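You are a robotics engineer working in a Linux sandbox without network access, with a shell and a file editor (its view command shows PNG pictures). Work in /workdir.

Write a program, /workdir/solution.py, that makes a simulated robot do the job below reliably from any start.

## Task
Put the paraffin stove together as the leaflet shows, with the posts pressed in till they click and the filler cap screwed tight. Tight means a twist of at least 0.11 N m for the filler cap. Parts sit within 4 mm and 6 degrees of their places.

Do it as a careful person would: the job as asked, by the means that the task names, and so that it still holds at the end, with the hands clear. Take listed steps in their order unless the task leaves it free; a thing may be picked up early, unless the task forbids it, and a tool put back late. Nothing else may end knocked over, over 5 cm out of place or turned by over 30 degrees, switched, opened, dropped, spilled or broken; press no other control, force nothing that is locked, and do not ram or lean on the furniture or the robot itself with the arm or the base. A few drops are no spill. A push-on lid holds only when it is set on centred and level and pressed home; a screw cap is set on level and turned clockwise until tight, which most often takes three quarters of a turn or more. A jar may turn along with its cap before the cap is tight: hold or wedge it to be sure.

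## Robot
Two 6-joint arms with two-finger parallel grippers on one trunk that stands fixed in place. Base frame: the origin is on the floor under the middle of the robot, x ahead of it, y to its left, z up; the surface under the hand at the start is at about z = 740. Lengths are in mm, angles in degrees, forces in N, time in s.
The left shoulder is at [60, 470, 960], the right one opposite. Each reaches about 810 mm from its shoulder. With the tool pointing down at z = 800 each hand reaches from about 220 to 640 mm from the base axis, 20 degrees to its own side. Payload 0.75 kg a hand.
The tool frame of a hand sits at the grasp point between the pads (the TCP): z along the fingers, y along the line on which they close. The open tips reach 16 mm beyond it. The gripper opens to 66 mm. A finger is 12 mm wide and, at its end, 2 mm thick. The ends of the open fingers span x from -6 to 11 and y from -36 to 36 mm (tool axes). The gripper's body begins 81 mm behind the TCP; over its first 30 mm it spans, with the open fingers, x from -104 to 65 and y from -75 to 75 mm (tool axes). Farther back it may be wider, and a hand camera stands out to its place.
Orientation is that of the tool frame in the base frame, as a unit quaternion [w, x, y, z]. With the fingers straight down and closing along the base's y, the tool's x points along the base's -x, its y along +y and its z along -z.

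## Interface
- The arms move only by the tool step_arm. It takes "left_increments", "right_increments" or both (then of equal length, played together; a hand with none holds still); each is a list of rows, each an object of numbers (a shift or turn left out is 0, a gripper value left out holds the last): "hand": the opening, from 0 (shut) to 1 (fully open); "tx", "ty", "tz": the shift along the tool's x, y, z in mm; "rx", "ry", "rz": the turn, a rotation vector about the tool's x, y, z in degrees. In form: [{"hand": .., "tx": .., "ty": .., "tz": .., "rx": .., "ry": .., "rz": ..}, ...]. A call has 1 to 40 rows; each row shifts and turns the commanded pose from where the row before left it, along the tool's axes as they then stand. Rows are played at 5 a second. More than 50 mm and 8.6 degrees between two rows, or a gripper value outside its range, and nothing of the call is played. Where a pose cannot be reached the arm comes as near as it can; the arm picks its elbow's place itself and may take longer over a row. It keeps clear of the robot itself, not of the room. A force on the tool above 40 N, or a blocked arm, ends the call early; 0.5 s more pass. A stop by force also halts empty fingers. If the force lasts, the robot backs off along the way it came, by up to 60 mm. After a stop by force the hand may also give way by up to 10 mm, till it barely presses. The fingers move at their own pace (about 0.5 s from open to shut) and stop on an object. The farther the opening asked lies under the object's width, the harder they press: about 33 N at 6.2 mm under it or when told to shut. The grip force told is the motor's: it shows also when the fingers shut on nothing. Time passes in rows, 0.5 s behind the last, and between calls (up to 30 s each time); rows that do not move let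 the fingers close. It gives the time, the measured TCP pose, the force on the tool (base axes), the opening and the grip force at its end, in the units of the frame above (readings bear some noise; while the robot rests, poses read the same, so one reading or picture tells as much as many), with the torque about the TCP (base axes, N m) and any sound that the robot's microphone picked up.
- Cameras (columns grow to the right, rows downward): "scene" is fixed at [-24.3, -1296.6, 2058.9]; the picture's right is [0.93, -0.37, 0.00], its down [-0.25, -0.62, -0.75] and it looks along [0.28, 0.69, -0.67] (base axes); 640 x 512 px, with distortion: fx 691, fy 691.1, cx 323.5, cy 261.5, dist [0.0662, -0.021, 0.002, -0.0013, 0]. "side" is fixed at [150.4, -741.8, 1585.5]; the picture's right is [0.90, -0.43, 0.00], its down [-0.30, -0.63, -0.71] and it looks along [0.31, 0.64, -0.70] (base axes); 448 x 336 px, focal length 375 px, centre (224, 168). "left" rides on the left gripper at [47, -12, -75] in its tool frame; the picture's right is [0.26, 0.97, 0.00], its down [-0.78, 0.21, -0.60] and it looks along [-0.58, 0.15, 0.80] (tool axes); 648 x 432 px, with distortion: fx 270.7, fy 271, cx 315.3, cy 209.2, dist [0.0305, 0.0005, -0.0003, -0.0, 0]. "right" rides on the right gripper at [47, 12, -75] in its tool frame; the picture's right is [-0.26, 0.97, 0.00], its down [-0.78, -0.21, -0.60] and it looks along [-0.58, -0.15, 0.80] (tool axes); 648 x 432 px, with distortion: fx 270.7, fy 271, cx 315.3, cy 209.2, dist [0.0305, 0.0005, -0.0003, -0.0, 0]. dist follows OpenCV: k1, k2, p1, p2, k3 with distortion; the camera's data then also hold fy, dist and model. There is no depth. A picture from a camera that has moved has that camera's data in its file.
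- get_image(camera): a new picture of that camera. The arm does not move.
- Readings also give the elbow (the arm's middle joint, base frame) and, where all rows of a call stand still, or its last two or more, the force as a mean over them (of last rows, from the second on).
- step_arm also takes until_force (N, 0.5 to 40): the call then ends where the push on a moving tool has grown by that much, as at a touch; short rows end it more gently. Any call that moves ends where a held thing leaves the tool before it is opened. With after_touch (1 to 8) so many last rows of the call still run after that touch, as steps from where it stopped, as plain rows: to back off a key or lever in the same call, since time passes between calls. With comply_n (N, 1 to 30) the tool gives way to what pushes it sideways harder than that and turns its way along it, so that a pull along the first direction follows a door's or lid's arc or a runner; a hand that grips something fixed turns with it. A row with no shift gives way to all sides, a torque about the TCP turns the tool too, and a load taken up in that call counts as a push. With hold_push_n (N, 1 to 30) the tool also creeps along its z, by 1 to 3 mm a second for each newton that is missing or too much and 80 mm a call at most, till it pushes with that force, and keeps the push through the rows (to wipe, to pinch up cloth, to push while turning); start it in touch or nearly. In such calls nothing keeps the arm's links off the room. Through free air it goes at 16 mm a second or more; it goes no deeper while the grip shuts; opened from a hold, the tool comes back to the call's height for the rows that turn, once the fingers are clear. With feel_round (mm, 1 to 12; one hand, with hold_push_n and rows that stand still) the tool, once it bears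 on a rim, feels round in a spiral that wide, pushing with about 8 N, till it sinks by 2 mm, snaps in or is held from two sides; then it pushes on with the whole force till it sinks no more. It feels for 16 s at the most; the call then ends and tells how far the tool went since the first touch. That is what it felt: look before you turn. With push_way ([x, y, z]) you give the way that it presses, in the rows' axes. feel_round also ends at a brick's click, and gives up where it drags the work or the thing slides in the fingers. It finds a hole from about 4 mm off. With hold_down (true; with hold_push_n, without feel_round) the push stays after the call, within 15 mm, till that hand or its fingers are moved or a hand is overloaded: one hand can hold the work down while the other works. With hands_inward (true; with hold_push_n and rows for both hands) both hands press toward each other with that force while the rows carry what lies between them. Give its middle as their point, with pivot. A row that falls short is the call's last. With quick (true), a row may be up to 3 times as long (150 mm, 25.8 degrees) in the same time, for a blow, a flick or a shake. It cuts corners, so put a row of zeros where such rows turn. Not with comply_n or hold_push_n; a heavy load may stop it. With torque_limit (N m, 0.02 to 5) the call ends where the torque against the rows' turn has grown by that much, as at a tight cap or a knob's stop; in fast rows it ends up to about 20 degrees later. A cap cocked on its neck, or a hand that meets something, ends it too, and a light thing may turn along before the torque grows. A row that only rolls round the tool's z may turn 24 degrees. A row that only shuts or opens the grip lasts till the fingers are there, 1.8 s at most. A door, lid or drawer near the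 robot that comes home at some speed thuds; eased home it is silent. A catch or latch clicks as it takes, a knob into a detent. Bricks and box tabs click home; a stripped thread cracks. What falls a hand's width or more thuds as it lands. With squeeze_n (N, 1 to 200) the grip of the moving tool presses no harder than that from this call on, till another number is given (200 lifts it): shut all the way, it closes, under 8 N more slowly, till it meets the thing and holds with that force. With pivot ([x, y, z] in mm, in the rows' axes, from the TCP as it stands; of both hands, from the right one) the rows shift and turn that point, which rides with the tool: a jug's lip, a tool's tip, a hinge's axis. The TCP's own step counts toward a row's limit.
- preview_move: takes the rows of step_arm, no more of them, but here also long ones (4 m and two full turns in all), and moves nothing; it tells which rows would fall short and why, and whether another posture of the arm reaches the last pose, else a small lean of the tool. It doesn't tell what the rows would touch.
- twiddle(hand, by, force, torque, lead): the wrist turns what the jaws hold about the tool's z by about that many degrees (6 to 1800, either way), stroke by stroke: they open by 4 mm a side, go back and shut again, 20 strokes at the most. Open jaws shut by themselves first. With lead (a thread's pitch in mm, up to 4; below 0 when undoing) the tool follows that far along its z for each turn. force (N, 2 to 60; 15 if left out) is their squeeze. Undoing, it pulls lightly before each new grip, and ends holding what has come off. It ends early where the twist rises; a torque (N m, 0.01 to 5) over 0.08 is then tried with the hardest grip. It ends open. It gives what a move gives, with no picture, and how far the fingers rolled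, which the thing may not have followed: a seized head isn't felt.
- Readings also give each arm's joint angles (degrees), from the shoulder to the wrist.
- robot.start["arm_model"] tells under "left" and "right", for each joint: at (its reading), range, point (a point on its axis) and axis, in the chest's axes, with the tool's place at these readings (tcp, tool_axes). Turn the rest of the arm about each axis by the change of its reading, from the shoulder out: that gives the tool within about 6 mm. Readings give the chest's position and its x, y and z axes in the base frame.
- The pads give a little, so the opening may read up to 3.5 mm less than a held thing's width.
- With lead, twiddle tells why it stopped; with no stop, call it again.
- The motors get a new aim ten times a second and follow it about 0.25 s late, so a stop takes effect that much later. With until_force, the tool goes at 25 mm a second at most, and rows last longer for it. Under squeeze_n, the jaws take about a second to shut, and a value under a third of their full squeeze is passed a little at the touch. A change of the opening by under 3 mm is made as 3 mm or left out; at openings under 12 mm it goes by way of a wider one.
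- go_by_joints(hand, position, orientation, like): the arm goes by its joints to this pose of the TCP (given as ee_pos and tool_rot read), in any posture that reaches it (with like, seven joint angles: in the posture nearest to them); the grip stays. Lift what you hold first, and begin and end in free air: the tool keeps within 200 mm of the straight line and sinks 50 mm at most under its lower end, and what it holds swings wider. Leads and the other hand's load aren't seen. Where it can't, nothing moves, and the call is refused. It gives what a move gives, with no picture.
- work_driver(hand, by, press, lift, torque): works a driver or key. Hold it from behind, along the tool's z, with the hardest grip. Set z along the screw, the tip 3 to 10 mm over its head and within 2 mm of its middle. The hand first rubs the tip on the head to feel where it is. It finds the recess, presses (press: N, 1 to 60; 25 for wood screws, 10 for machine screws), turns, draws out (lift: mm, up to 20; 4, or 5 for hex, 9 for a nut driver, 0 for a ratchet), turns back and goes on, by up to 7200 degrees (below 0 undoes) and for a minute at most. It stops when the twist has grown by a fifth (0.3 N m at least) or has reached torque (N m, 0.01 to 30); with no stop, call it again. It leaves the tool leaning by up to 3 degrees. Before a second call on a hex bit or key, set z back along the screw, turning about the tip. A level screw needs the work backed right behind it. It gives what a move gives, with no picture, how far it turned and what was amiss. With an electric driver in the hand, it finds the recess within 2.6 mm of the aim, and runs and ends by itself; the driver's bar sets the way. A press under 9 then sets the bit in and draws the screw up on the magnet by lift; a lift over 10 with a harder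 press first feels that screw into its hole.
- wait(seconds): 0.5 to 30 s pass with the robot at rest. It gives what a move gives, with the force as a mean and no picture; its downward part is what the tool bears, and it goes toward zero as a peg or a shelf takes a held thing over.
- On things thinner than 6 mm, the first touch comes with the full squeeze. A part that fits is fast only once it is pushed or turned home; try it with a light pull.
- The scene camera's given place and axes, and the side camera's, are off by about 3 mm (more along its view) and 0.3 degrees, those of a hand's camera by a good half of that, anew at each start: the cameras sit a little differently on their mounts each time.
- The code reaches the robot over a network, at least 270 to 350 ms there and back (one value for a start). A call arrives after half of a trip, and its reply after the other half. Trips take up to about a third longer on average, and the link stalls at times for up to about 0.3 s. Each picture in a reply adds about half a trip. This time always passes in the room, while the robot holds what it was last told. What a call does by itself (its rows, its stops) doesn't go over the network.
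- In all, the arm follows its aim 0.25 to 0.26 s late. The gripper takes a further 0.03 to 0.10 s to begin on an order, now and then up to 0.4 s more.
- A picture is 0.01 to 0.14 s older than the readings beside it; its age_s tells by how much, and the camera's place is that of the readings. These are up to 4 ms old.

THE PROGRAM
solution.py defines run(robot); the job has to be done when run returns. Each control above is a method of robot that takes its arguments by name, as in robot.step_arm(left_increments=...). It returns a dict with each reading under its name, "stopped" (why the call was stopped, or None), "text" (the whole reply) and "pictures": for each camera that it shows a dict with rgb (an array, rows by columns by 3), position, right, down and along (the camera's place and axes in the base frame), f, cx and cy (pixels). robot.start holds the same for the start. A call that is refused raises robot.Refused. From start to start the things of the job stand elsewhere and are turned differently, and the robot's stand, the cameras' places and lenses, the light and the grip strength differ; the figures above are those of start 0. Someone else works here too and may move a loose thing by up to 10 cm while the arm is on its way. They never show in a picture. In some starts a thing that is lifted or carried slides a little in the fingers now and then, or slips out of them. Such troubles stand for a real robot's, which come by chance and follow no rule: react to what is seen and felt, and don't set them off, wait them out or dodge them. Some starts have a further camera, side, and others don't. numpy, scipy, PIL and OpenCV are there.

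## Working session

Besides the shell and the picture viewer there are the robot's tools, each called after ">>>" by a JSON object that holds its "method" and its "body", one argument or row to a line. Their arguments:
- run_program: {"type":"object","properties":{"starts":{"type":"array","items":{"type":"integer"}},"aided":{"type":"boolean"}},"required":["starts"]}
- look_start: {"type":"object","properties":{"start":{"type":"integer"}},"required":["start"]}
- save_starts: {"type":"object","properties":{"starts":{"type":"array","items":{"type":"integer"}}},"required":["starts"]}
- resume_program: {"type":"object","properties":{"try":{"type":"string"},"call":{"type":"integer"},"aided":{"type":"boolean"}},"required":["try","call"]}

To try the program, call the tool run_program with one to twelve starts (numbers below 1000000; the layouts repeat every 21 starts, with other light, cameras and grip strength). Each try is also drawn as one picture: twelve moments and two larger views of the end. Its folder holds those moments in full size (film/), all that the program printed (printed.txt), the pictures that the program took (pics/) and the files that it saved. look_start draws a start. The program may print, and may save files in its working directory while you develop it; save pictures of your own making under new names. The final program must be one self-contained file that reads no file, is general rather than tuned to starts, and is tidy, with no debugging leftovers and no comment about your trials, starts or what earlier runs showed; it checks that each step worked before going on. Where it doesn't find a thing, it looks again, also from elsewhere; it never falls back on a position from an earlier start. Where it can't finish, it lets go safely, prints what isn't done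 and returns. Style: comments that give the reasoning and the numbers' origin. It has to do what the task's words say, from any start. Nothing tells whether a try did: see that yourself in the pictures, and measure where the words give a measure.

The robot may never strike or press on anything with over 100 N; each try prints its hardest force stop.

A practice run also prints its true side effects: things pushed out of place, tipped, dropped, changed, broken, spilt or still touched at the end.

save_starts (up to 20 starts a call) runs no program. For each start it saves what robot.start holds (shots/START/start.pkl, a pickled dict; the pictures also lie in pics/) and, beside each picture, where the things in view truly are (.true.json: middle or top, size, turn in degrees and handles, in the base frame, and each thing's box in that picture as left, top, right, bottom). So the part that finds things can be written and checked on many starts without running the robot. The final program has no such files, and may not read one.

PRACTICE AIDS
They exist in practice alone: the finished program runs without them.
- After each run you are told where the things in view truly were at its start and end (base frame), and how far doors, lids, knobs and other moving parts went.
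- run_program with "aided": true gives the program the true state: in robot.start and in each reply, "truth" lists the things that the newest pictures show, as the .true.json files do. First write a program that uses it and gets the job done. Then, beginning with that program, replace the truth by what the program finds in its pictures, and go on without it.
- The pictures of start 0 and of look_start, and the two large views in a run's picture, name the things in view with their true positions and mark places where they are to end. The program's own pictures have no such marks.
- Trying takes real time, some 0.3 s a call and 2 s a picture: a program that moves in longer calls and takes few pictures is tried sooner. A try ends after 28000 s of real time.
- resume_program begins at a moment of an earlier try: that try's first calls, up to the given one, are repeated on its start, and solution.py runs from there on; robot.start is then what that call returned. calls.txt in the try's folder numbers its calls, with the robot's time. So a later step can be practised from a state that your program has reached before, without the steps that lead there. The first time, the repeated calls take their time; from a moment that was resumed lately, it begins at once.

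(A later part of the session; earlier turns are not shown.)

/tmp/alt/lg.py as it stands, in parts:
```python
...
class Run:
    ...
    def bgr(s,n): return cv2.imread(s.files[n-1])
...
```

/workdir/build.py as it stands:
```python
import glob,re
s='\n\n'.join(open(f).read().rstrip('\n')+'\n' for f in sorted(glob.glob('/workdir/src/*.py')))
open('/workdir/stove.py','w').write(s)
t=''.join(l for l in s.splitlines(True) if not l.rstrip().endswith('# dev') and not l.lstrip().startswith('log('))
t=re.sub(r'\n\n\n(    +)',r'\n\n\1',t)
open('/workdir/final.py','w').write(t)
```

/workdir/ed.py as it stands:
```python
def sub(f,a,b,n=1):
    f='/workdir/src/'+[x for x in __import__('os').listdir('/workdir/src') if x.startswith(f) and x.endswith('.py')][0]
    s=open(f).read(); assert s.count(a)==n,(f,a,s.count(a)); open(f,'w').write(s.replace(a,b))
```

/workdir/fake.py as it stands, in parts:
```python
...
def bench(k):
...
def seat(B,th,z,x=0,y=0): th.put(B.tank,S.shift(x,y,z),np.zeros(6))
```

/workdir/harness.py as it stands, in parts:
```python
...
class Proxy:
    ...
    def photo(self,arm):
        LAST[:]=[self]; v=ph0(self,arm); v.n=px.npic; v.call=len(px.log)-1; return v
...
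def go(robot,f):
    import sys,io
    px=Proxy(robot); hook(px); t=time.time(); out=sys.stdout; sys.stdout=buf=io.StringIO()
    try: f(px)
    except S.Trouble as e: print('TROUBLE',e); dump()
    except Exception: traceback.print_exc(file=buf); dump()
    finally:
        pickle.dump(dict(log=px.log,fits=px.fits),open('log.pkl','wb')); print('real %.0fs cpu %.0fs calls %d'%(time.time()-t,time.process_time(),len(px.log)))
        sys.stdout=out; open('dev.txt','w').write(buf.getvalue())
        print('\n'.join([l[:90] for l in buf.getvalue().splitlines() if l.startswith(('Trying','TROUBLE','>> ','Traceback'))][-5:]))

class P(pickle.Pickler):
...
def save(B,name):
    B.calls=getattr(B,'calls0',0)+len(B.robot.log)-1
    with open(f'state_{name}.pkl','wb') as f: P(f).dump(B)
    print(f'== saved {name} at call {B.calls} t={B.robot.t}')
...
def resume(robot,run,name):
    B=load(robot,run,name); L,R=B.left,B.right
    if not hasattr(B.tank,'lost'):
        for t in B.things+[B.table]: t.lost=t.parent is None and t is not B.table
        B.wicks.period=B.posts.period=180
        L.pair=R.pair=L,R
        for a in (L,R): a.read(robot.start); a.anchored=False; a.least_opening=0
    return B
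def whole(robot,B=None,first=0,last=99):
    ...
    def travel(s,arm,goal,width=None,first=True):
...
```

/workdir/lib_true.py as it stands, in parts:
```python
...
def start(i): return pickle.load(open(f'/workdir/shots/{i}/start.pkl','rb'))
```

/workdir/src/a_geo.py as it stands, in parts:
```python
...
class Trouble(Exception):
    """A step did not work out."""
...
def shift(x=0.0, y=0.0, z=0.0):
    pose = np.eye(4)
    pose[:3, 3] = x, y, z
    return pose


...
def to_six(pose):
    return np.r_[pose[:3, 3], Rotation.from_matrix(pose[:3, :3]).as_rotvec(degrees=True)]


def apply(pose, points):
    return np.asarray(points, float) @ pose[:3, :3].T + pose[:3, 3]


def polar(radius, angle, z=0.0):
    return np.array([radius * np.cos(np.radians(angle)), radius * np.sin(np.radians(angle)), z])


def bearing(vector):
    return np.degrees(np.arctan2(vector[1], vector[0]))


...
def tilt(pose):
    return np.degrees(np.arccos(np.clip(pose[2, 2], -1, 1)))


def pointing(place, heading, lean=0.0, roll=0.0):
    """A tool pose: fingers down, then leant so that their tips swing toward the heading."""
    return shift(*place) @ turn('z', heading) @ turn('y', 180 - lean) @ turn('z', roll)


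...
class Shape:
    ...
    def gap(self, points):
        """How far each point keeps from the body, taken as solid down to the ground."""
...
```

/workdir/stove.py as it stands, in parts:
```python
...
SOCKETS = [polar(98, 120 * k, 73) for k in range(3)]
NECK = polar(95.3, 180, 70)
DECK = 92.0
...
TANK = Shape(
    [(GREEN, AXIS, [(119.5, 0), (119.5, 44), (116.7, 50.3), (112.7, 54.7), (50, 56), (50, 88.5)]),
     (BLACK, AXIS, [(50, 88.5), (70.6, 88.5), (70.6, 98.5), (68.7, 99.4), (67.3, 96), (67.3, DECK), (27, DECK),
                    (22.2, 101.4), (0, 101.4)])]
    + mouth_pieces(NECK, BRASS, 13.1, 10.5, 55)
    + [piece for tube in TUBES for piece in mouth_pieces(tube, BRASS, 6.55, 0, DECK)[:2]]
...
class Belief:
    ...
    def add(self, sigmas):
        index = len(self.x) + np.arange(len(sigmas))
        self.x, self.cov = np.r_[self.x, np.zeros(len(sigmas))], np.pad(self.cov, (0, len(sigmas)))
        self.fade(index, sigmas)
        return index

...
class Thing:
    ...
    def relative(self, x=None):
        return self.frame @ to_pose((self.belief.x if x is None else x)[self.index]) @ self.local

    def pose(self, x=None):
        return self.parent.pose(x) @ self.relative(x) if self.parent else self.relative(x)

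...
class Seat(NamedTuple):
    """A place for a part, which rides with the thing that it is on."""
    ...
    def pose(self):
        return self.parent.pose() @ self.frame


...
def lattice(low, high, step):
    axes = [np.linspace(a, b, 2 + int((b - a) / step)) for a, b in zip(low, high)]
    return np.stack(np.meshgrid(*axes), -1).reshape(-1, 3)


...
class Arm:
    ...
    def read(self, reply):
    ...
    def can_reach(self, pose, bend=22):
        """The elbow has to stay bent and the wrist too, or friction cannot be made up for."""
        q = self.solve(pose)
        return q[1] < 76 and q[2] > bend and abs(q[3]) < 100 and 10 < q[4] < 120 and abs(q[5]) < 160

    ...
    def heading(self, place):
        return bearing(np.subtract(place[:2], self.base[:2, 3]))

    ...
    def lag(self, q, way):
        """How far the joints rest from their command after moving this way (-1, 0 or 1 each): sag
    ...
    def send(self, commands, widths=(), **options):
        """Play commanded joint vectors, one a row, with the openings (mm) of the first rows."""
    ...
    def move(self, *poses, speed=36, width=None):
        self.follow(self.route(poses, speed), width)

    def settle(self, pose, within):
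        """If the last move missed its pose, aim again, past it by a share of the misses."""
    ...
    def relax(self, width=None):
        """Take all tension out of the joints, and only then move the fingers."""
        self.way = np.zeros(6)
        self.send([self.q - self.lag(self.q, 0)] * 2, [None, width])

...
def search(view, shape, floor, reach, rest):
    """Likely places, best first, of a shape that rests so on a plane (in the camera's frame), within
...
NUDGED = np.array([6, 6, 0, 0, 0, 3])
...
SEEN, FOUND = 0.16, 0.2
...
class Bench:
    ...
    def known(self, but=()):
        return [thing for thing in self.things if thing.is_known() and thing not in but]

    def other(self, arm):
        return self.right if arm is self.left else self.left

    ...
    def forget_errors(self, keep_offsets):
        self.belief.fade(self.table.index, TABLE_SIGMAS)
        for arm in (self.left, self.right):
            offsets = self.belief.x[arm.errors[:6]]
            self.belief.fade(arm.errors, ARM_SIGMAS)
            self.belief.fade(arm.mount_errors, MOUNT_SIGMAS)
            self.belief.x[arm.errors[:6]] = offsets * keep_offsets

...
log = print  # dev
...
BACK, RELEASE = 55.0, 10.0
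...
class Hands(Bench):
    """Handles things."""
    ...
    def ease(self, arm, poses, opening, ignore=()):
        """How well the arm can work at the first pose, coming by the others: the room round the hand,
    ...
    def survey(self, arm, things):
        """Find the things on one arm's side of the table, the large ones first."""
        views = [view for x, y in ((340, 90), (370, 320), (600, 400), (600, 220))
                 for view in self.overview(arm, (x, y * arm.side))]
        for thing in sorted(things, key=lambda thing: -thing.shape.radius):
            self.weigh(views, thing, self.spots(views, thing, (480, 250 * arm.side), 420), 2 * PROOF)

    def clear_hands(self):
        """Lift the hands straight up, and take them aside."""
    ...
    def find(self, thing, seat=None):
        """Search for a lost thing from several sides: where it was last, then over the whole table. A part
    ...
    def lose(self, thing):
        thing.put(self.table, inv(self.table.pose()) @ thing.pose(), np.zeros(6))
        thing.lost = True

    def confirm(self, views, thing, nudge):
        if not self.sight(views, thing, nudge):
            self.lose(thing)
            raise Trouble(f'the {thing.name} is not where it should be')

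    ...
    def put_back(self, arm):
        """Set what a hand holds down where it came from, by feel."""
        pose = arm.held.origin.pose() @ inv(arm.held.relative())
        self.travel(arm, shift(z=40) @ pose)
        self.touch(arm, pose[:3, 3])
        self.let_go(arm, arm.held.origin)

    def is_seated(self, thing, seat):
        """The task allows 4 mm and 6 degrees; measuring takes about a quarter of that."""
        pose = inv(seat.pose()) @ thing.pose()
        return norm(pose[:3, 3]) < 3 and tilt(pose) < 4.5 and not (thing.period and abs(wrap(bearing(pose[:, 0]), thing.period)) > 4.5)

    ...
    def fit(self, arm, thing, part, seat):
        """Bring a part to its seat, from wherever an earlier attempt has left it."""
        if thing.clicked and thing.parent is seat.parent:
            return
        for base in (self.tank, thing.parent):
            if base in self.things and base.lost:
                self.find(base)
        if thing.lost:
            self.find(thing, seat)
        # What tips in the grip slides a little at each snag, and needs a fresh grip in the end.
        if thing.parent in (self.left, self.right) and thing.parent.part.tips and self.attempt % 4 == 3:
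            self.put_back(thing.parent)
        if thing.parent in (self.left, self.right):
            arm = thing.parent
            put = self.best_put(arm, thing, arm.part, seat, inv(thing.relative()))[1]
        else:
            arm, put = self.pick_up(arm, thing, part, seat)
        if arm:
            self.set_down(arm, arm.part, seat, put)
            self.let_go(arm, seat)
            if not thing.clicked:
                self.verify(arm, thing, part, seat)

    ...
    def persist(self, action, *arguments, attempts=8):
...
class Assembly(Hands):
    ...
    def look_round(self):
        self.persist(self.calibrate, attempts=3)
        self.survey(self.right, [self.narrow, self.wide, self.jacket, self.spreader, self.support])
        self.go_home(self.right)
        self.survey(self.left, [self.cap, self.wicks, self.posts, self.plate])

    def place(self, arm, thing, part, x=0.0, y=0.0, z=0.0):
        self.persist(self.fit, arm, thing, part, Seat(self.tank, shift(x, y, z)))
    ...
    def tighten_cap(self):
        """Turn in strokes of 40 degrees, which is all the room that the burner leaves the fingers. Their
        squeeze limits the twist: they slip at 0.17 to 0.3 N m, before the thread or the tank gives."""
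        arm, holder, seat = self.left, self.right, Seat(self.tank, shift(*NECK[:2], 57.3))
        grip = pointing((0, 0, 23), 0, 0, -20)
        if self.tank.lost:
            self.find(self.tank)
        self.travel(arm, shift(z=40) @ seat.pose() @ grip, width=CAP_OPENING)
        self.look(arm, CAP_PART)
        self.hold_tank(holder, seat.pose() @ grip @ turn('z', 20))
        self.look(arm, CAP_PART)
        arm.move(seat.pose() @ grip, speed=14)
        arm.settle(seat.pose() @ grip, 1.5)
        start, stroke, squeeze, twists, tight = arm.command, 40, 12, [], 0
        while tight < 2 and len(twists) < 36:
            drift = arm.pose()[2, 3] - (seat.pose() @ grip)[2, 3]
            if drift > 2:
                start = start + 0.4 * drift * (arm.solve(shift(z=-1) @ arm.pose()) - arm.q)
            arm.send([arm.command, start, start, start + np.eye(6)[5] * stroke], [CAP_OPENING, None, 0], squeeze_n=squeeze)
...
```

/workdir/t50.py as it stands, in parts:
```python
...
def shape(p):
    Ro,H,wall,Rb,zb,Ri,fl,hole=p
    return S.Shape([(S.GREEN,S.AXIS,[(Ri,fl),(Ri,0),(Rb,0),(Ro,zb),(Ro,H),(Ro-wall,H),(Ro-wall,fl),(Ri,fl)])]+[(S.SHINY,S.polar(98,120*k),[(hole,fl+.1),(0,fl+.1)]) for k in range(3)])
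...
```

View /workdir/runs/053_start39/film.png

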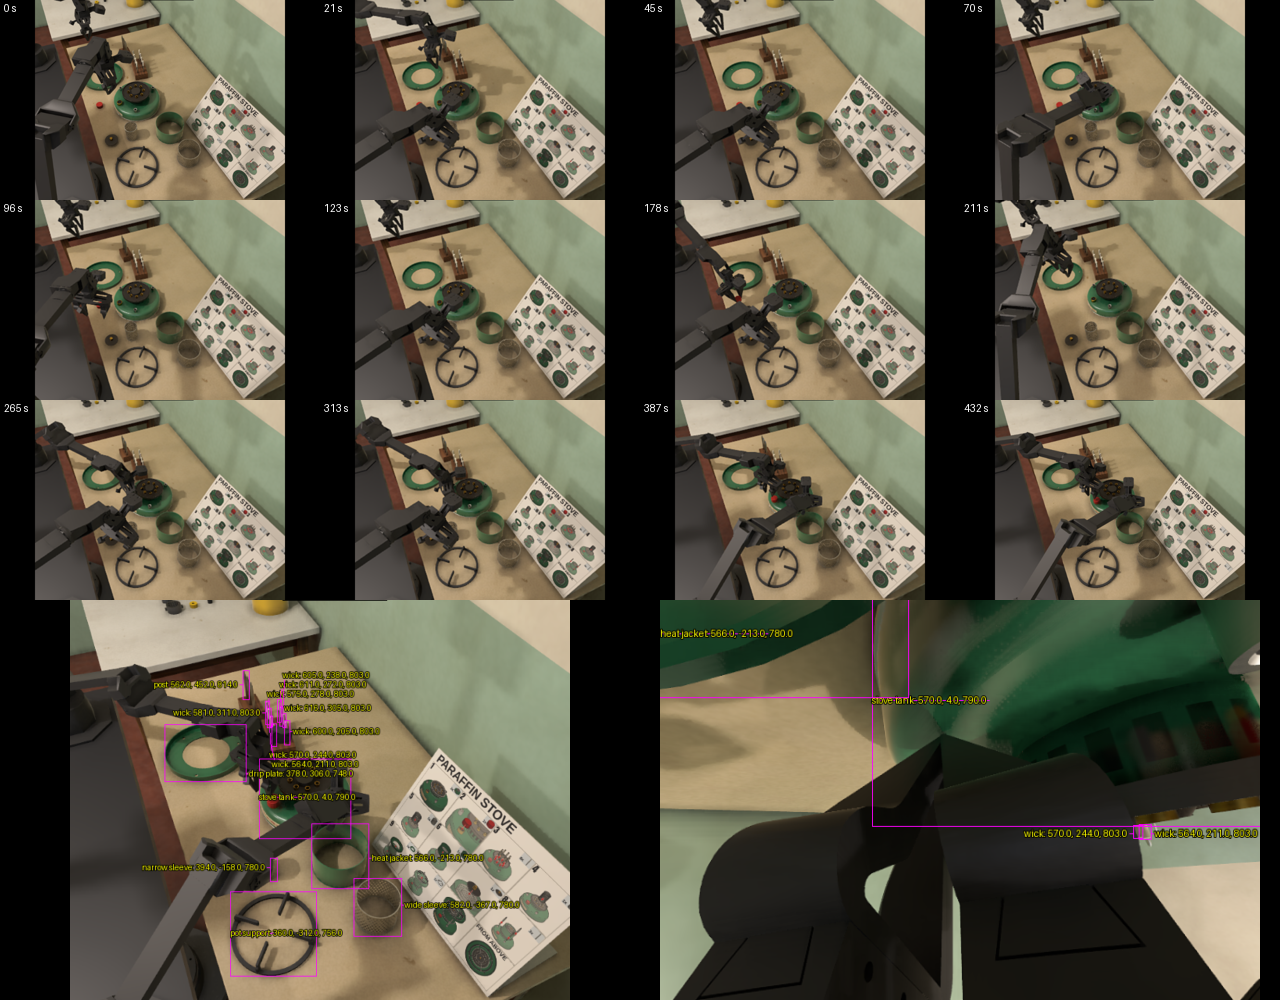

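```bash
cd /workdir; cat fake.py | head -40; python3 - <<'E'
from fake import *
for k in range(21):
    B=bench(k); T=B.tank.pose()
    f=lambda a,p:round(S.norm((S.apply(T,p)-a.base[:3,3])[:2]))
    print(k,T[:2,3].round(),round(S.bearing(T[:,0])),'neck',f(B.left,S.NECK),'far',max(f(B.left,s) for s in S.SOCKETS),'Lc',f(B.left,(0,0,0)),'Rc',f(B.right,(0,0,0)), B.left.base[:3,3])
E
```

```text
import pickle,json,glob,numpy as np,stove as S
np.set_printoptions(precision=1,suppress=True,linewidth=200)
def truth(k):
    T={}
    for f in sorted(glob.glob(f'/workdir/shots/{k}/pics/*.true.json')):
        for t in json.load(open(f))['things']: T[(t['name'],tuple(t['centre']))]=t
    return list(T.values())
def bench(k):
    class R: start=pickle.load(open(f'/workdir/shots/{k}/start.pkl','rb')); fits=[]
    B=S.Assembly(R); T={t['name']:t for t in truth(k)}
    for th,n,dy in ((B.tank,'stove tank',90),(B.cap,'filler cap',0),(B.plate,'drip plate',90),(B.wicks,'wick block',90),(B.posts,'post block',90),(B.narrow,'narrow sleeve',0),(B.wide,'wide sleeve',0),(B.jacket,'heat jacket',0),(B.spreader,'flame spreader',0),(B.support,'pot support',90)):
        if n in T: t=T[n]; th.put(B.table,S.shift(*t['centre'][:2])@S.turn('z',t['yaw']+dy),np.zeros(6))
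    A=truth(k); w=[t for t in A if t['name']=='wick']; p=[t for t in A if t['name']=='post']
    if len(w)==8: B.wicks.put(B.table,S.shift(*np.mean([t['centre'][:2] for t in w],0))@S.turn('z',w[0]['yaw']+90),np.zeros(6))
    if p: B.posts.put(B.table,S.shift(*p[0]['centre'][:2])@S.turn('z',p[0]['yaw']+90),np.zeros(6))
    for a in (B.left,B.right): a.q=a.solve(B.home(a))
    return B
def seat(B,th,z,x=0,y=0): th.put(B.tank,S.shift(x,y,z),np.zeros(6))
0 [494.  38.] -4 neck 544 far 690 Lc 612 Rc 668 [ 60.  470.1 960.2]
1 [487.  19.] 5 neck 567 far 687 Lc 621 Rc 649 [ 59.7 470.  959.9]
2 [511.  29.] -9 neck 556 far 713 Lc 631 Rc 673 [ 60.  469.9 960.2]
3 [519.  25.] 2 neck 577 far 711 Lc 639 Rc 675 [ 60.1 469.9 960. ]
4 [494.  19.] 3 neck 568 far 694 Lc 626 Rc 654 [ 59.8 470.1 960. ]
5 [488.  28.] 3 neck 557 far 684 Lc 615 Rc 657 [ 60.1 469.9 959.9]
6 [467.  40.] -2 neck 528 far 665 Lc 592 Rc 653 [ 60.  469.9 960. ]
7 [513.  39.] 4 neck 565 far 695 Lc 625 Rc 682 [ 59.9 469.8 960.2]
8 [524.  39.] 4 neck 572 far 704 Lc 633 Rc 689 [ 59.9 470.  959.9]
9 [475.  24.] 2 neck 551 far 677 Lc 609 Rc 645 [ 59.9 469.9 960.1]
10 [501.  43.] -1 neck 548 far 689 Lc 614 Rc 676 [ 59.9 470.1 960. ]
11 [518.  34.] -4 neck 562 far 711 Lc 632 Rc 681 [ 60.  470.1 960.1]
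12 [489.  37.] -5 neck 540 far 687 Lc 610 Rc 664 [ 59.9 470.  959.9]
13 [510.  33.] 6 neck 571 far 694 Lc 627 Rc 675 [ 60.1 470.1 960.1]
14 [519.  12.] 0 neck 585 far 721 Lc 648 Rc 666 [ 60.1 470.  960. ]
15 [506.  23.] -7 neck 560 far 711 Lc 631 Rc 665 [ 60.  470.  959.9]
16 [523.  34.] 4 neck 576 far 706 Lc 636 Rc 684 [ 60.1 470.  960.2]
17 [458.  45.] 0 neck 522 far 653 Lc 582 Rc 651 [ 60.1 469.9 959.9]
18 [489.  24.] 6 neck 565 far 683 Lc 619 Rc 654 [ 60.2 470.1 960. ]
19 [491.  40.] -3 neck 542 far 685 Lc 609 Rc 668 [ 60.1 469.9 960. ]
20 [482.  41.] -3 neck 535 far 677 Lc 602 Rc 663 [ 60.  469.9 960. ]
```

```bash
cd /workdir; python3 - <<'E'
from ed import sub
sub('b','NECK = polar(95.3, 180, 70)','NECK = polar(95.8, 180, 70)')
sub('g','''    def is_seated(self, thing, seat):''','''    def empty_hands(self):
        for arm in (self.left, self.right):
            if arm.held:
                self.put_back(arm)

    # -- a tank that has been pushed away

    def overreach(self, pose):
        """How far the neck, the far socket or the burner of a tank at this pose lie beyond the span
        from the shoulder at which the elbow of the arm that works on them is all but straight."""
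        return max(norm((apply(pose, point) - arm.base[:3, 3])[:2]) - span for arm, point, span in
                   ((self.left, NECK, 596), (self.left, SOCKETS[0], 735), (self.right, np.zeros(3), 702)))

    def draw_tank(self):
        """Slide the tank by one of its sockets, the shortest free way back into reach."""
        self.empty_hands()
        tank, outline = self.tank.pose(), [polar(TANK.radius + 15, angle) for angle in range(0, 360, 10)]
        others = [thing for thing in self.known([self.tank]) if thing.parent is self.table]
        steps = (step for step in sorted(lattice((-100, -100, 0), (100, 100, 0), 5), key=norm)
                 if self.overreach(shift(*step) @ tank) < -12
                 and all(thing.shape.gap(apply(inv(thing.pose()) @ shift(*step) @ tank, outline)).min() > 0 for thing in others))
        step, options = next(steps, None), []
        if step is None:
            return
        for arm, socket in ((arm, socket) for arm in (self.left, self.right) for socket in SOCKETS):
            spot = apply(tank, (*socket[:2], 62))
            # Drawn by a socket that leads the way, it hardly turns.
            lead = (spot - tank[:3, 3]) @ step / norm(step) / 20
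            poses = (pointing(spot, arm.heading(spot) + swing, lean) @ shift(z=-13) for swing in (0, -20, 20) for lean in (20, 30, 40))
            options += [(self.ease(arm, [pose, pose @ shift(z=-BACK)], 32, [self.other(arm)]) + lead, arm, inv(tank) @ pose)
                        for pose in poses if arm.can_reach(shift(*step) @ pose)]
        merit, arm, grip = max(options, default=(-np.inf, None, None), key=lambda option: option[0])
        log('draw tank', step, merit, arm and arm.name, grip[:3, 3], tilt(grip).round())
        if merit < -8:
            return
        self.travel(arm, tank @ grip @ shift(z=-BACK), width=32)
        self.confirm([self.photo(arm)], self.tank, NUDGED)
        self.lose(self.tank)
        arm.move(self.tank.pose() @ grip, speed=20)
        arm.settle(self.tank.pose() @ grip, 2.5)
        arm.grip(0, squeeze_n=25)
        log('  socket', arm.opening)
        # A socket is 18 mm wide.
        if 13 < arm.opening < 21:
            arm.move(shift(*step) @ arm.pose(), speed=8)
        log('  drawn', arm.force)
        arm.relax(32)
        arm.move(arm.pose() @ shift(z=-BACK), speed=20)
        self.find(self.tank)

    def fetch_tank(self):
        if self.tank.lost:
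            self.find(self.tank)
        for _ in range(3):
            log('overreach', self.overreach(self.tank.pose()), to_six(self.tank.pose()))
            if self.overreach(self.tank.pose()) > 0:
                self.draw_tank()

    # -- one part from start to end

    def is_seated(self, thing, seat):''')
sub('g','''        for base in (self.tank, thing.parent):
            if base in self.things and base.lost:
                self.find(base)
''','''        if self.tank.lost:
            self.fetch_tank()
        if thing.parent in self.things and thing.parent.lost:
            self.find(thing.parent)
''')
sub('g','''        for arm in (self.left, self.right):
            if arm.held:
                self.put_back(arm)
        self.clear_hands()''','''        self.empty_hands()
        self.clear_hands()''')
sub('h','''        self.survey(self.left, [self.cap, self.wicks, self.posts, self.plate])
''','''        self.survey(self.left, [self.cap, self.wicks, self.posts, self.plate])
        self.persist(self.fetch_tank, attempts=3)
''')
sub('h','''        if self.tank.lost:
            self.find(self.tank)
        self.travel(arm, shift(z=40)''','''        if self.tank.lost:
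            self.fetch_tank()
        if not arm.can_reach(seat.pose() @ grip, bend=12):
            self.lose(self.tank)
            raise Trouble('the filler cap is out of reach')
        self.travel(arm, shift(z=40)''')
E
python3 build.py
cat > solution.py <<'E'
import sys; sys.path.insert(0,'/workdir')
from harness import *
def f(robot):
    B=resume(robot,'053_start39','s0'); whole(robot,B,1,1)
def run(robot): go(robot,f)
E
```

```text
(no output)
```

>>> {"method": "resume_program", "body": {
  "try": "053_start39",
  "call": 50,
  "aided": true
}}

```text
start 39: the program ran to its end; ended at 445 s after 111 calls; force stops 0; side effects: none; picture: runs/055_start39/film.png
truly, at the start (base frame, mm): stove tank middle [489.0, 24.0, 790.0], turned -84.0 degrees; wick middle [581.0, 311.0, 803.0], turned -99.0 degrees; wick middle [575.0, 278.0, 803.0], turned -99.0 degrees; wick middle [570.0, 244.0, 803.0], turned -99.0 degrees; wick middle [564.0, 211.0, 803.0], turned -99.0 degrees; wick middle [616.0, 305.0, 803.0], turned -99.0 degrees; wick middle [611.0, 272.0, 803.0], turned -99.0 degrees; wick middle [605.0, 238.0, 803.0], turned -99.0 degrees; wick middle [600.0, 205.0, 803.0], turned -99.0 degrees; narrow sleeve middle [394.0, -158.0, 780.0], turned -88.0 degrees; wide sleeve middle [582.0, -367.0, 780.0], turned -110.0 degrees; heat jacket middle [566.0, -213.0, 780.0], turned -83.0 degrees; flame spreader middle [297.0, -142.0, 752.0], turned -84.0 degrees; drip plate middle [378.0, 306.0, 748.0], turned -92.0 degrees; pot support middle [360.0, -312.0, 756.0], turned -87.0 degrees; post middle [562.0, 452.0, 814.0], turned -90.0 degrees
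truly, at the end (base frame, mm): stove tank middle [534.0, 34.0, 790.0], turned -77.0 degrees; wick middle [581.0, 311.0, 803.0], turned -99.0 degrees; wick middle [575.0, 278.0, 803.0], turned -99.0 degrees; wick middle [570.0, 244.0, 803.0], turned -99.0 degrees; wick middle [564.0, 211.0, 803.0], turned -99.0 degrees; wick middle [616.0, 305.0, 803.0], turned -99.0 degrees; wick middle [611.0, 272.0, 803.0], turned -99.0 degrees; wick middle [605.0, 238.0, 803.0], turned -99.0 degrees; wick middle [600.0, 205.0, 803.0], turned -99.0 degrees; narrow sleeve middle [394.0, -158.0, 780.0], turned -88.0 degrees; wide sleeve middle [582.0, -367.0, 780.0], turned -110.0 degrees; heat jacket middle [566.0, -213.0, 780.0], turned -83.0 degrees; flame spreader middle [297.0, -142.0, 752.0], turned -84.0 degrees; drip plate middle [378.0, 306.0, 748.0], turned -92.0 degrees; pot support middle [360.0, -312.0, 756.0], turned -87.0 degrees; post middle [562.0, 452.0, 814.0], turned -90.0 degrees
Trying again, as the tank is not where it should be.
```

```bash
cd /workdir; cut -c1-220 runs/055_start39/dev.txt
```

```text
plan filler cap left 9.3 16.0 [-58.  43.  98.  -1.  23.   2.] [-58.  55.  59.  14.  55. -52.]
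miss [-0.19  1.37  1.07] [-0.02 -0.29  0.25  0.57  0.12 -0.82] [ 0.07 -0.13 -0.07 -0.02]
grasp [ 0.81 -1.42 -1.25] opening 31.7 [0.59, 0.59]
   evidence tank 0.15 1 -9.5 best 3.0
Trying again, as the tank is not where it should be.
   evidence tank 0.15 1 -29.7 best 3.0
  guess tank [561.66  20.1  739.69] 0.0 98.7 [561.31  19.5  739.69] 0.0
  guess tank [561.86  19.79 739.69] 0.0 99.2 [561.38  19.41 739.69] 0.0
  guess tank [561.99  19.54 739.69] 0.0 99.0 [561.42  19.32 739.68] 0.0
overreach 19.66812427657817 [561.38  19.41 739.69  -0.11  -0.08   7.29]
draw tank [-36.59  12.2    0.  ] 5.987532702281623 left [-51.99  88.12  74.23] 160.0
miss [-1.44 -0.82  0.72] [-0.14 -0.16  0.15 -0.07  0.03  0.11] [ 0.11 -0.25 -0.05  0.1 ]
  socket 17.9
  drawn [ 0.3 -0.1  0.3]
   evidence tank 0.15 1 -25.3 best 3.0
   evidence tank 1 1 81.8 best 3.0
   evidence tank 1 -1 81.9 best 81.8
  guess tank [560.8   19.17 739.7 ] 0.0 81.9 [532.87  36.86 739.22] 0.0
  guess tank [533.05  37.23 739.51] 0.0 102.1 [532.73  37.44 739.5 ] 0.0
  guess tank [533.2   36.45 739.5 ] 0.0 102.4 [532.75  37.26 739.5 ] 0.0
  guess tank [532.73  36.35 739.51] 0.0 102.3 [532.63  37.22 739.51] 0.0
overreach -4.829425760590425 [532.75  37.26 739.5   -0.11  -0.07  12.63]
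overreach -4.829425760590425 [532.75  37.26 739.5   -0.11  -0.07  12.63]
plan filler cap left 7.6 16.0 [-58.  43.  99.  -2.  22.   3.] [-54.  61.  48.  13.  61. -53.]
miss [0.65 0.07 0.32] [ 0.12  0.01 -0.13 -0.26  0.2   0.31] [ 0.01 -0.03 -0.07  0.05]
grasp [-0.8   0.71 -0.31] opening 31.7 [0.59, 0.59]
held filler cap [ 0.7   0.03 -1.2  -0.6  -0.87  0.16] [0.32, 0.32, 0.55, 0.56] [532.35  37.17  12.63]
  lower -1.0,0.7,12.0 0.5,2.1,6.9 -1.8,0.2,6.0 1.1,0.1,5.5 -0.2,-0.3,4.2 -0.2,-1.3,2.8 1.1,0.1,1.4 -0.9,1.0,-0.8 0.1,0.3,-3.7 0.2,-1.0,-4.8 0.0,-0.6,-6.4/7 z -0.4 tilt 0.6 [-2.   0.2  7.9]
check filler cap [ 0.16 -0.39 -0.39 -0.47 -0.5  39.97] [0.41, 0.41, 0.75, 0.77]
   press [0. 0. 0.] 140.2 [-3.8 -2.5  5.6] []
   press [ 0.67  0.38 -0.32] 140.0 [-1.1 -2.  11.3] []
   press [ 0.73  0.37 -0.27] 140.1 [-3.9 -0.4 13.5] []
   press [ 0.65  0.35 -0.28] 140.0 [ 0.9  0.9 14.6] []
hold tank [ 33.  68.  44.  32.  41. -54.] 9.06599272189078 [ 0.9  3.3 16.5]
miss [-0.71 -0.87 -0.72] [-0.03  0.    0.13 -0.24 -0.21  0.07] [-0.13  0.29 -0.15 -0.1 ]
1 0.0 0.0 32.3 [-0.25 -0.71 24.07] [ 0.9  3.3 16.5]
2 0.0 0.0 32.6 [-0.73  0.83 19.08] [ 0.9  3.3 16.5]
3 0.01 0.01 31.7 [-0.72  1.34 19.08] [ 0.9  3.3 16.5]
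4 0.03 0.02 32.3 [-1.15  1.74 20.09] [ 0.9  3.3 16.5]
5 0.06 0.05 31.7 [ 0.51  1.36 22.98] [ 0.9  3.3 16.5]
6 0.04 0.02 32.3 [ 1.55  1.44 23.29] [ 0.9  3.3 16.5]
7 0.06 0.03 31.7 [ 1.02  1.35 23.69] [ 0.9  3.3 16.5]
8 0.07 0.04 32.0 [ 1.38 -0.68 24.8 ] [ 0.9  3.3 16.5]
9 0.06 0.03 32.3 [ 1.51  0.41 24.99] [ 0.9  3.3 16.5]
10 0.02 -0.01 32.3 [ 1.26  0.15 27.8 ] [ 0.9  3.3 16.5]
11 0.03 0.0 32.3 [ 0.98 -0.6  26.79] [ 0.9  3.3 16.5]
12 0.02 -0.01 31.7 [ 0.72  0.08 23.  ] [ 0.9  3.3 16.5]
13 0.03 0.0 32.6 [ 1.16 -0.24 24.51] [ 0.9  3.3 16.5]
14 0.05 0.02 31.7 [ 1.49  1.23 19.92] [ 0.9  3.3 16.5]
15 0.04 0.01 32.3 [ 0.71  0.48 23.61] [ 0.9  3.3 16.5]
16 0.04 0.01 32.3 [ 1.17  0.27 24.41] [ 0.9  3.3 16.5]
17 0.03 0.0 32.3 [ 1.96 -1.24 28.8 ] [ 0.9  3.3 16.5]
18 0.03 0.0 32.3 [ 2.09 -1.57 27.7 ] [ 0.9  3.3 16.5]
19 0.16 0.13 32.3 [ 1.51 -1.85 24.  ] [ 0.9  3.3 16.5]
20 0.16 0.13 32.0 [ 3.65 -0.71 21.59] [ 0.9  3.3 16.5]
21 0.24 0.21 32.6 [ 3.52 -1.3  22.68] [ 0.9  3.3 16.5]
check filler cap [-0.02 -0.44  0.2   0.19 -0.5  -0.  ] [0.4, 0.41, 0.62, 0.63]
== saved s1 at call 157 t=427.4
real 275s cpu 15s calls 112
```

```bash
cd /workdir; cat > t79.py <<'E'
import glob,re,sys
for d in sorted(glob.glob('runs/0*')):
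    n=int(d[5:8])
    if n<int(sys.argv[1]): continue
    f=glob.glob(d+'/dev.txt') or glob.glob(d+'/printed.txt')
    if not f: continue
    L=open(f[0]).read().splitlines()
    if any(l.startswith('>> DROP') for l in L): continue
    for i,l in enumerate(L):
        if l.startswith(('Trying','TROUBLE')) and ('left the tool' in l or 'slipped' in l):
            p=[x for x in L[:i] if x.startswith('plan')]
            last=[x.split()[0] for x in L[:i] if x.startswith(('grasp','hangs','held','  lower','pressed'))]
            g=[x for x in L[i:i+60] if x.startswith('  guess')]
            nx=[x[:60] for x in L[i+1:] if x.startswith(('Trying','TROUBLE'))]
            print(d[5:],p[-1].split('[')[0][5:] if p else '',last[-1:],re.search(r'row \d+',l) and re.search(r'row \d+',l).group(0),'thud' in L[i-1],'|',g[0].split(']')[-2].split('[')[-1]+g[0].split(']')[-1] if g else '','| END' if any('saved s6' in x for x in L) else '| --',len(nx))
E
python3 t79.py 30
```

```text
030_start0 drip plate left 1.2 18.0  ['grasp'] row 7 False |  | -- 0
037_start3 heat jacket right -3.5 41.0  ['grasp'] row 6 False |  | -- 4
037_start4 filler cap left 6.7 0.0  ['lower'] row 12 False |  | -- 2
037_start4 filler cap left 6.7 0.0  ['lower'] row 12 False |  | -- 0
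042_start5 drip plate left 14.2 6.0  ['held'] row 5 False |  | -- 4
044_start10 flame spreader right 3.9 40.0  ['grasp'] row 8 True |  286.45 -148.76  737.55 1.0 | END 2
044_start10 pot support right -3.5 48.0  ['held'] row 2 False | 497.41  58.46 924.64 3.0 | END 1
044_start12 wide sleeve right 3.9 38.0  ['hangs'] row 9 True |  612.04 -304.86  786.28 90.0 | -- 7
046_start17 narrow sleeve right 12.1 26.0  ['grasp'] row 6 False |  302.98 -224.81  766.34 90.0 | -- 7
046_start19 narrow sleeve right 11.7 32.0  ['grasp'] row 9 True |  466.24 -149.54  766.45 90.0 | -- 7
046_start22 post left 9.5 44.0  ['grasp'] row 6 False | 714.57 367.98 748.23 1.0 | END 0
046_start24 post left 14.0 26.0  ['grasp'] None False | 617.9  415.97 745.44 1.0 | END 0
051_start25 post left 9.1 44.0  ['grasp'] None False | 577.37 329.02 739.47 4.0 | -- 7
051_start28 pot support right -3.4 48.0  ['held'] None False | 513.98  37.37 918.25 0.0 | END 1
051_start29 drip plate left 13.5 6.0  ['hangs'] row 9 False | 377.47 318.95 738.59 0.0 | END 0
051_start31 narrow sleeve right 11.6 32.0  ['grasp'] row 6 False |  434.79 -160.95  739.5  0.0 | END 1
053_start43 heat jacket right 3.7 38.0  ['hangs'] row 8 True |  533.19 -230.5   737.84 0.0 | END 1
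053_start43 flame spreader right 4.8 40.0  ['grasp'] row 12 True |  333.1  -148.86  738.59 1.0 | END 0
053_start56 flame spreader right 3.8 40.0  ['grasp'] row 6 False |  332.11 -140.12  736.75 1.0 | END 0
054_start57  [] row 9 False |  | -- 0
```

```bash
cd /workdir; cat t60.py mont.py; grep -n -A40 "slipped\|left the tool" runs/051_start25/dev.txt | cut -c1-170 | head -70; python3 - <<'E'
from lg import *
R=Run('051_start25')
ims=[R.bgr(n) for n in (108,109,110,111)]
cv2.imwrite('v/a.png',np.vstack([np.hstack(ims[:2]),np.hstack(ims[2:])]))
E
```

```text
from lg import *
import sys
def show(run,a,b):
    R=Run(run)
    for i in range(a,b):
        n,kw,r=R.log[i]
        if n=='get_image': print(i,n,kw); continue
        side='right' if 'right_increments' in kw or kw.get('hand')=='right' else 'left'
        rows=kw.get(side+'_increments',[])
        print(i,n,side,'t',r['t'],'rows',len(rows),{k:v for k,v in kw.items() if 'incr' not in k and k not in('like','orientation','position')},r[side+'_ee_pos'],'open',r[side+'_opening'],'gf',r[side+'_grasp_force'],'F',r[side+'_ft_force'],r['stopped'],r.get('heard'))
        if r['stopped']:
            for k,row in enumerate(rows): print('     ',k+1,np.array([row.get(x,0) for x in('tx','ty','tz','rx','ry','rz')]),row.get('hand'))
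import sys,cv2,numpy as np
def mont(ims,cols=2,scale=1.0,out='/workdir/v/a.png',labels=None):
    ims=[cv2.imread(i) if isinstance(i,str) else i for i in ims]
    ims=[cv2.resize(i,None,fx=scale,fy=scale,interpolation=cv2.INTER_CUBIC if scale>1 else cv2.INTER_AREA) for i in ims]
    h=max(i.shape[0] for i in ims);w=max(i.shape[1] for i in ims)
    rows=(len(ims)+cols-1)//cols
    M=np.zeros((rows*h,cols*w,3),np.uint8)
    for k,i in enumerate(ims):
        y,x=k//cols*h,k%cols*w
        M[y:y+i.shape[0],x:x+i.shape[1]]=i if i.ndim==3 else i[...,None]
        if labels: cv2.putText(M,str(labels[k]),(x+4,y+16),0,0.5,(0,255,255),1)
    cv2.imwrite(out,M)
if __name__=='__main__':
    f=sys.argv[3:]
    mont(f,int(sys.argv[1]),float(sys.argv[2]),labels=[x.split('/')[-1] for x in f])
179:Trying again, as the post slipped out.
180-  [494] !! step_arm None ['heard: thud']
181-   evidence tank 0.15 1 -0.6 best 3.0
182-   evidence tank 1 -1 4.9 best 3.0
183-   evidence post 0.15 1 -10.3 best 3.0
184-   evidence post 0.15 1 0.0 best 3.0
185-   evidence post 0.15 1 -5.1 best 3.0
186-   evidence post 0.15 1 -8.8 best 3.0
187-   evidence post 0.15 1 -13.9 best 3.0
188-   evidence post 0.15 1 -17.3 best 3.0
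189-   evidence post 0.15 1 2.6 best 3.0
190-   evidence post 0.15 1 6.6 best 3.0
191-  guess post [577.59 328.16 739.74] 0.0 6.6 [577.37 329.02 739.47] 4.0
192-  guess post [631.89 431.1  740.13] 90.0 31.7 [631.07 497.56 745.59] 90.0
193-plan post left -inf 54.0 [-24.  98.   0.  51. 105.  70.] [-61.  61.  36.  25.  54. -40.]
194-plan post right -inf 54.0 [ 49.  96.  -0.  50.  49. 121.] [44. 33. 85.  1. 26.  6.]
195-Trying again, as there is no way to handle the post.
196-   evidence tank 0.15 1 0.0 best 3.0
197-   evidence post 0.15 1 -0.6 best 3.0
198-   evidence post 0.15 1 0.0 best 3.0
199-   evidence post 0.15 1 -13.9 best 3.0
200-   evidence post 0.15 1 -3.4 best 3.0
201-  guess post [662.25 669.42 741.11] 90.0 34.2 [595.83 670.66 746.13] 90.0
202-  guess post [542.1  667.27 741.1 ] 90.0 37.4 [608.09 668.53 747.35] 91.0
203-   evidence post 1 1 15.7 best 11.8
204-   evidence post 1 -1 16.6 best 15.7
205-  guess post [555.48 385.35 739.94] 90.0 16.6 [559.44 318.42 735.45] 85.0
206-plan post left 8.0 31.0 [ 30.  45. 100. -61.  17.  91.] [-64.  54.  62.  77.  32.  89.]
207-miss [-2.18  0.52 -0.26] [ 0.02 -0.19  0.26  1.22 -0.26 -1.16] [ 0.23 -0.39  0.02  0.1 ]
208-miss [-1.26  0.22 -0.34] [ 0.1  -0.14  0.23  1.11 -0.06 -1.26] [ 0.21 -0.36  0.01  0.08]
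209-grasp [-1.17  0.29 -1.21] opening 0.0 [0.32, 0.33]
210-Trying again, as the fingers missed the post.
211-plan post left 8.1 31.0 [ 31.  45. 100. -62.  17. -88.] [-64.  54.  62.  77.  32. -91.]
212-   evidence post 0.15 1 0.0 best 3.0
213-Trying again, as the post is not where it should be.
214-   evidence tank 0.15 1 0.0 best 3.0
215-   evidence post 0.15 1 0.0 best 3.0
216-   evidence post 0.15 1 0.0 best 3.0
217-   evidence post 0.15 1 1.4 best 3.0
218-   evidence post 1 1 3.7 best 3.0
219-  guess post [608.05 670.29 741.19] 0.0 3.7 [603.17 672.96 740.14] 4.0
```

View /workdir/v/a.png

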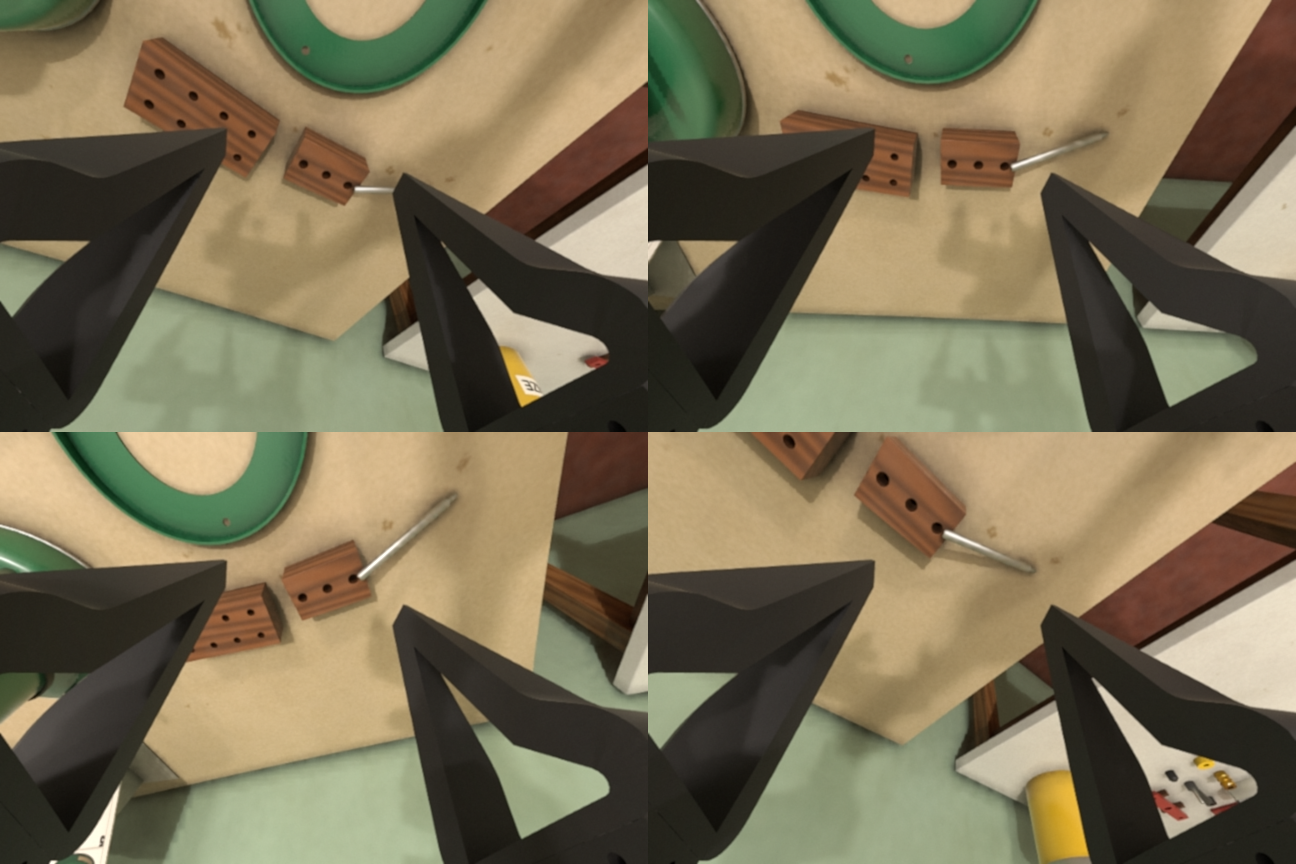

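```bash
cd /workdir; cat >> harness.py <<'E'

def inject2(B,names,rng,rows=(3,10)):
    """every thing of these names is let slip once, early on its first carry; the state is saved at each search"""
    done=set(); t0=S.Hands.travel; f0=S.Hands.find; n=[0]
    def travel(s,arm,goal,width=None,first=True):
        if arm.held and arm.held.name in names and id(arm.held) not in done:
            done.add(id(arm.held))
            def follow(path,width=None):
                del arm.follow
                k=int(rng.integers(*rows)); path=path[:k+3]; o=arm.opening
                cmds=[q-arm.lag(q,0) for q in path]
                print('>> DROP',arm.held.name,'row',k,'at',(arm.pose(q=path[min(k,len(path)-1)])@arm.held.relative())[:3,3])
                arm.send(cmds+[cmds[-1]]*3,[None]*(len(cmds)-3)+[min(o+8,66),None,None,None,0])
                raise S.Trouble('not dropped?')
            arm.follow=follow
        return t0(s,arm,goal,width,first)
    def find(s,thing,seat=None):
        n[0]+=1; s.sought=thing; save(s,'f%d'%n[0]); print('   find',thing.name,'pictures from',s.robot.npic+1)
        try: return f0(s,thing,seat)
        finally:
            T=[t for t in s.robot.truth or [] if t['name']==thing.name]
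            print('   found' if not thing.lost else '   NOT FOUND',thing.name,'mid',S.apply(thing.pose(),thing.shape.middle),'axis',thing.pose()[:3,2],'| truth',[t['centre'] for t in T])
    S.Hands.travel=travel; S.Hands.find=find
def droptest(robot,names,steps,attempts=4):
    B=S.Assembly(robot); B.look_round(); save(B,'s0')
    inject2(B,names,np.random.default_rng(int(abs(robot.start['left_ee_pos'][0])*10)))
    def place(arm,thing,part,x=0.,y=0.,z=0.):
        try:
            B.persist(B.fit,arm,thing,part,S.Seat(B.tank,S.shift(x,y,z)),attempts=attempts); print('>> OK',thing.name,B.attempt)
            if thing.name in ('heat jacket','post','drip plate'): B.tank.marks.append(thing)
        except S.Trouble as e:
            print('>> FAILED',thing.name,e); B.persist(B.finish,attempts=3)
    S.Assembly.place=lambda s,*a,**k:place(*a,**k)
    for k in steps: B.steps()[k][1](); save(B,'s%d'%k)
    B.persist(B.finish)
E
sed -i "s/if l.startswith(('Trying','TROUBLE','>> ','Traceback'))\]\[-5:\]/if l.startswith(('TROUBLE','>> FAILED','Traceback'))][-3:]/" harness.py
cat > solution.py <<'E'
import sys; sys.path.insert(0,'/workdir')
from harness import *
def run(robot): go(robot,lambda r:droptest(r,('narrow sleeve','wide sleeve','heat jacket','post'),(3,4)))
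E
```

```text
(no output)
```

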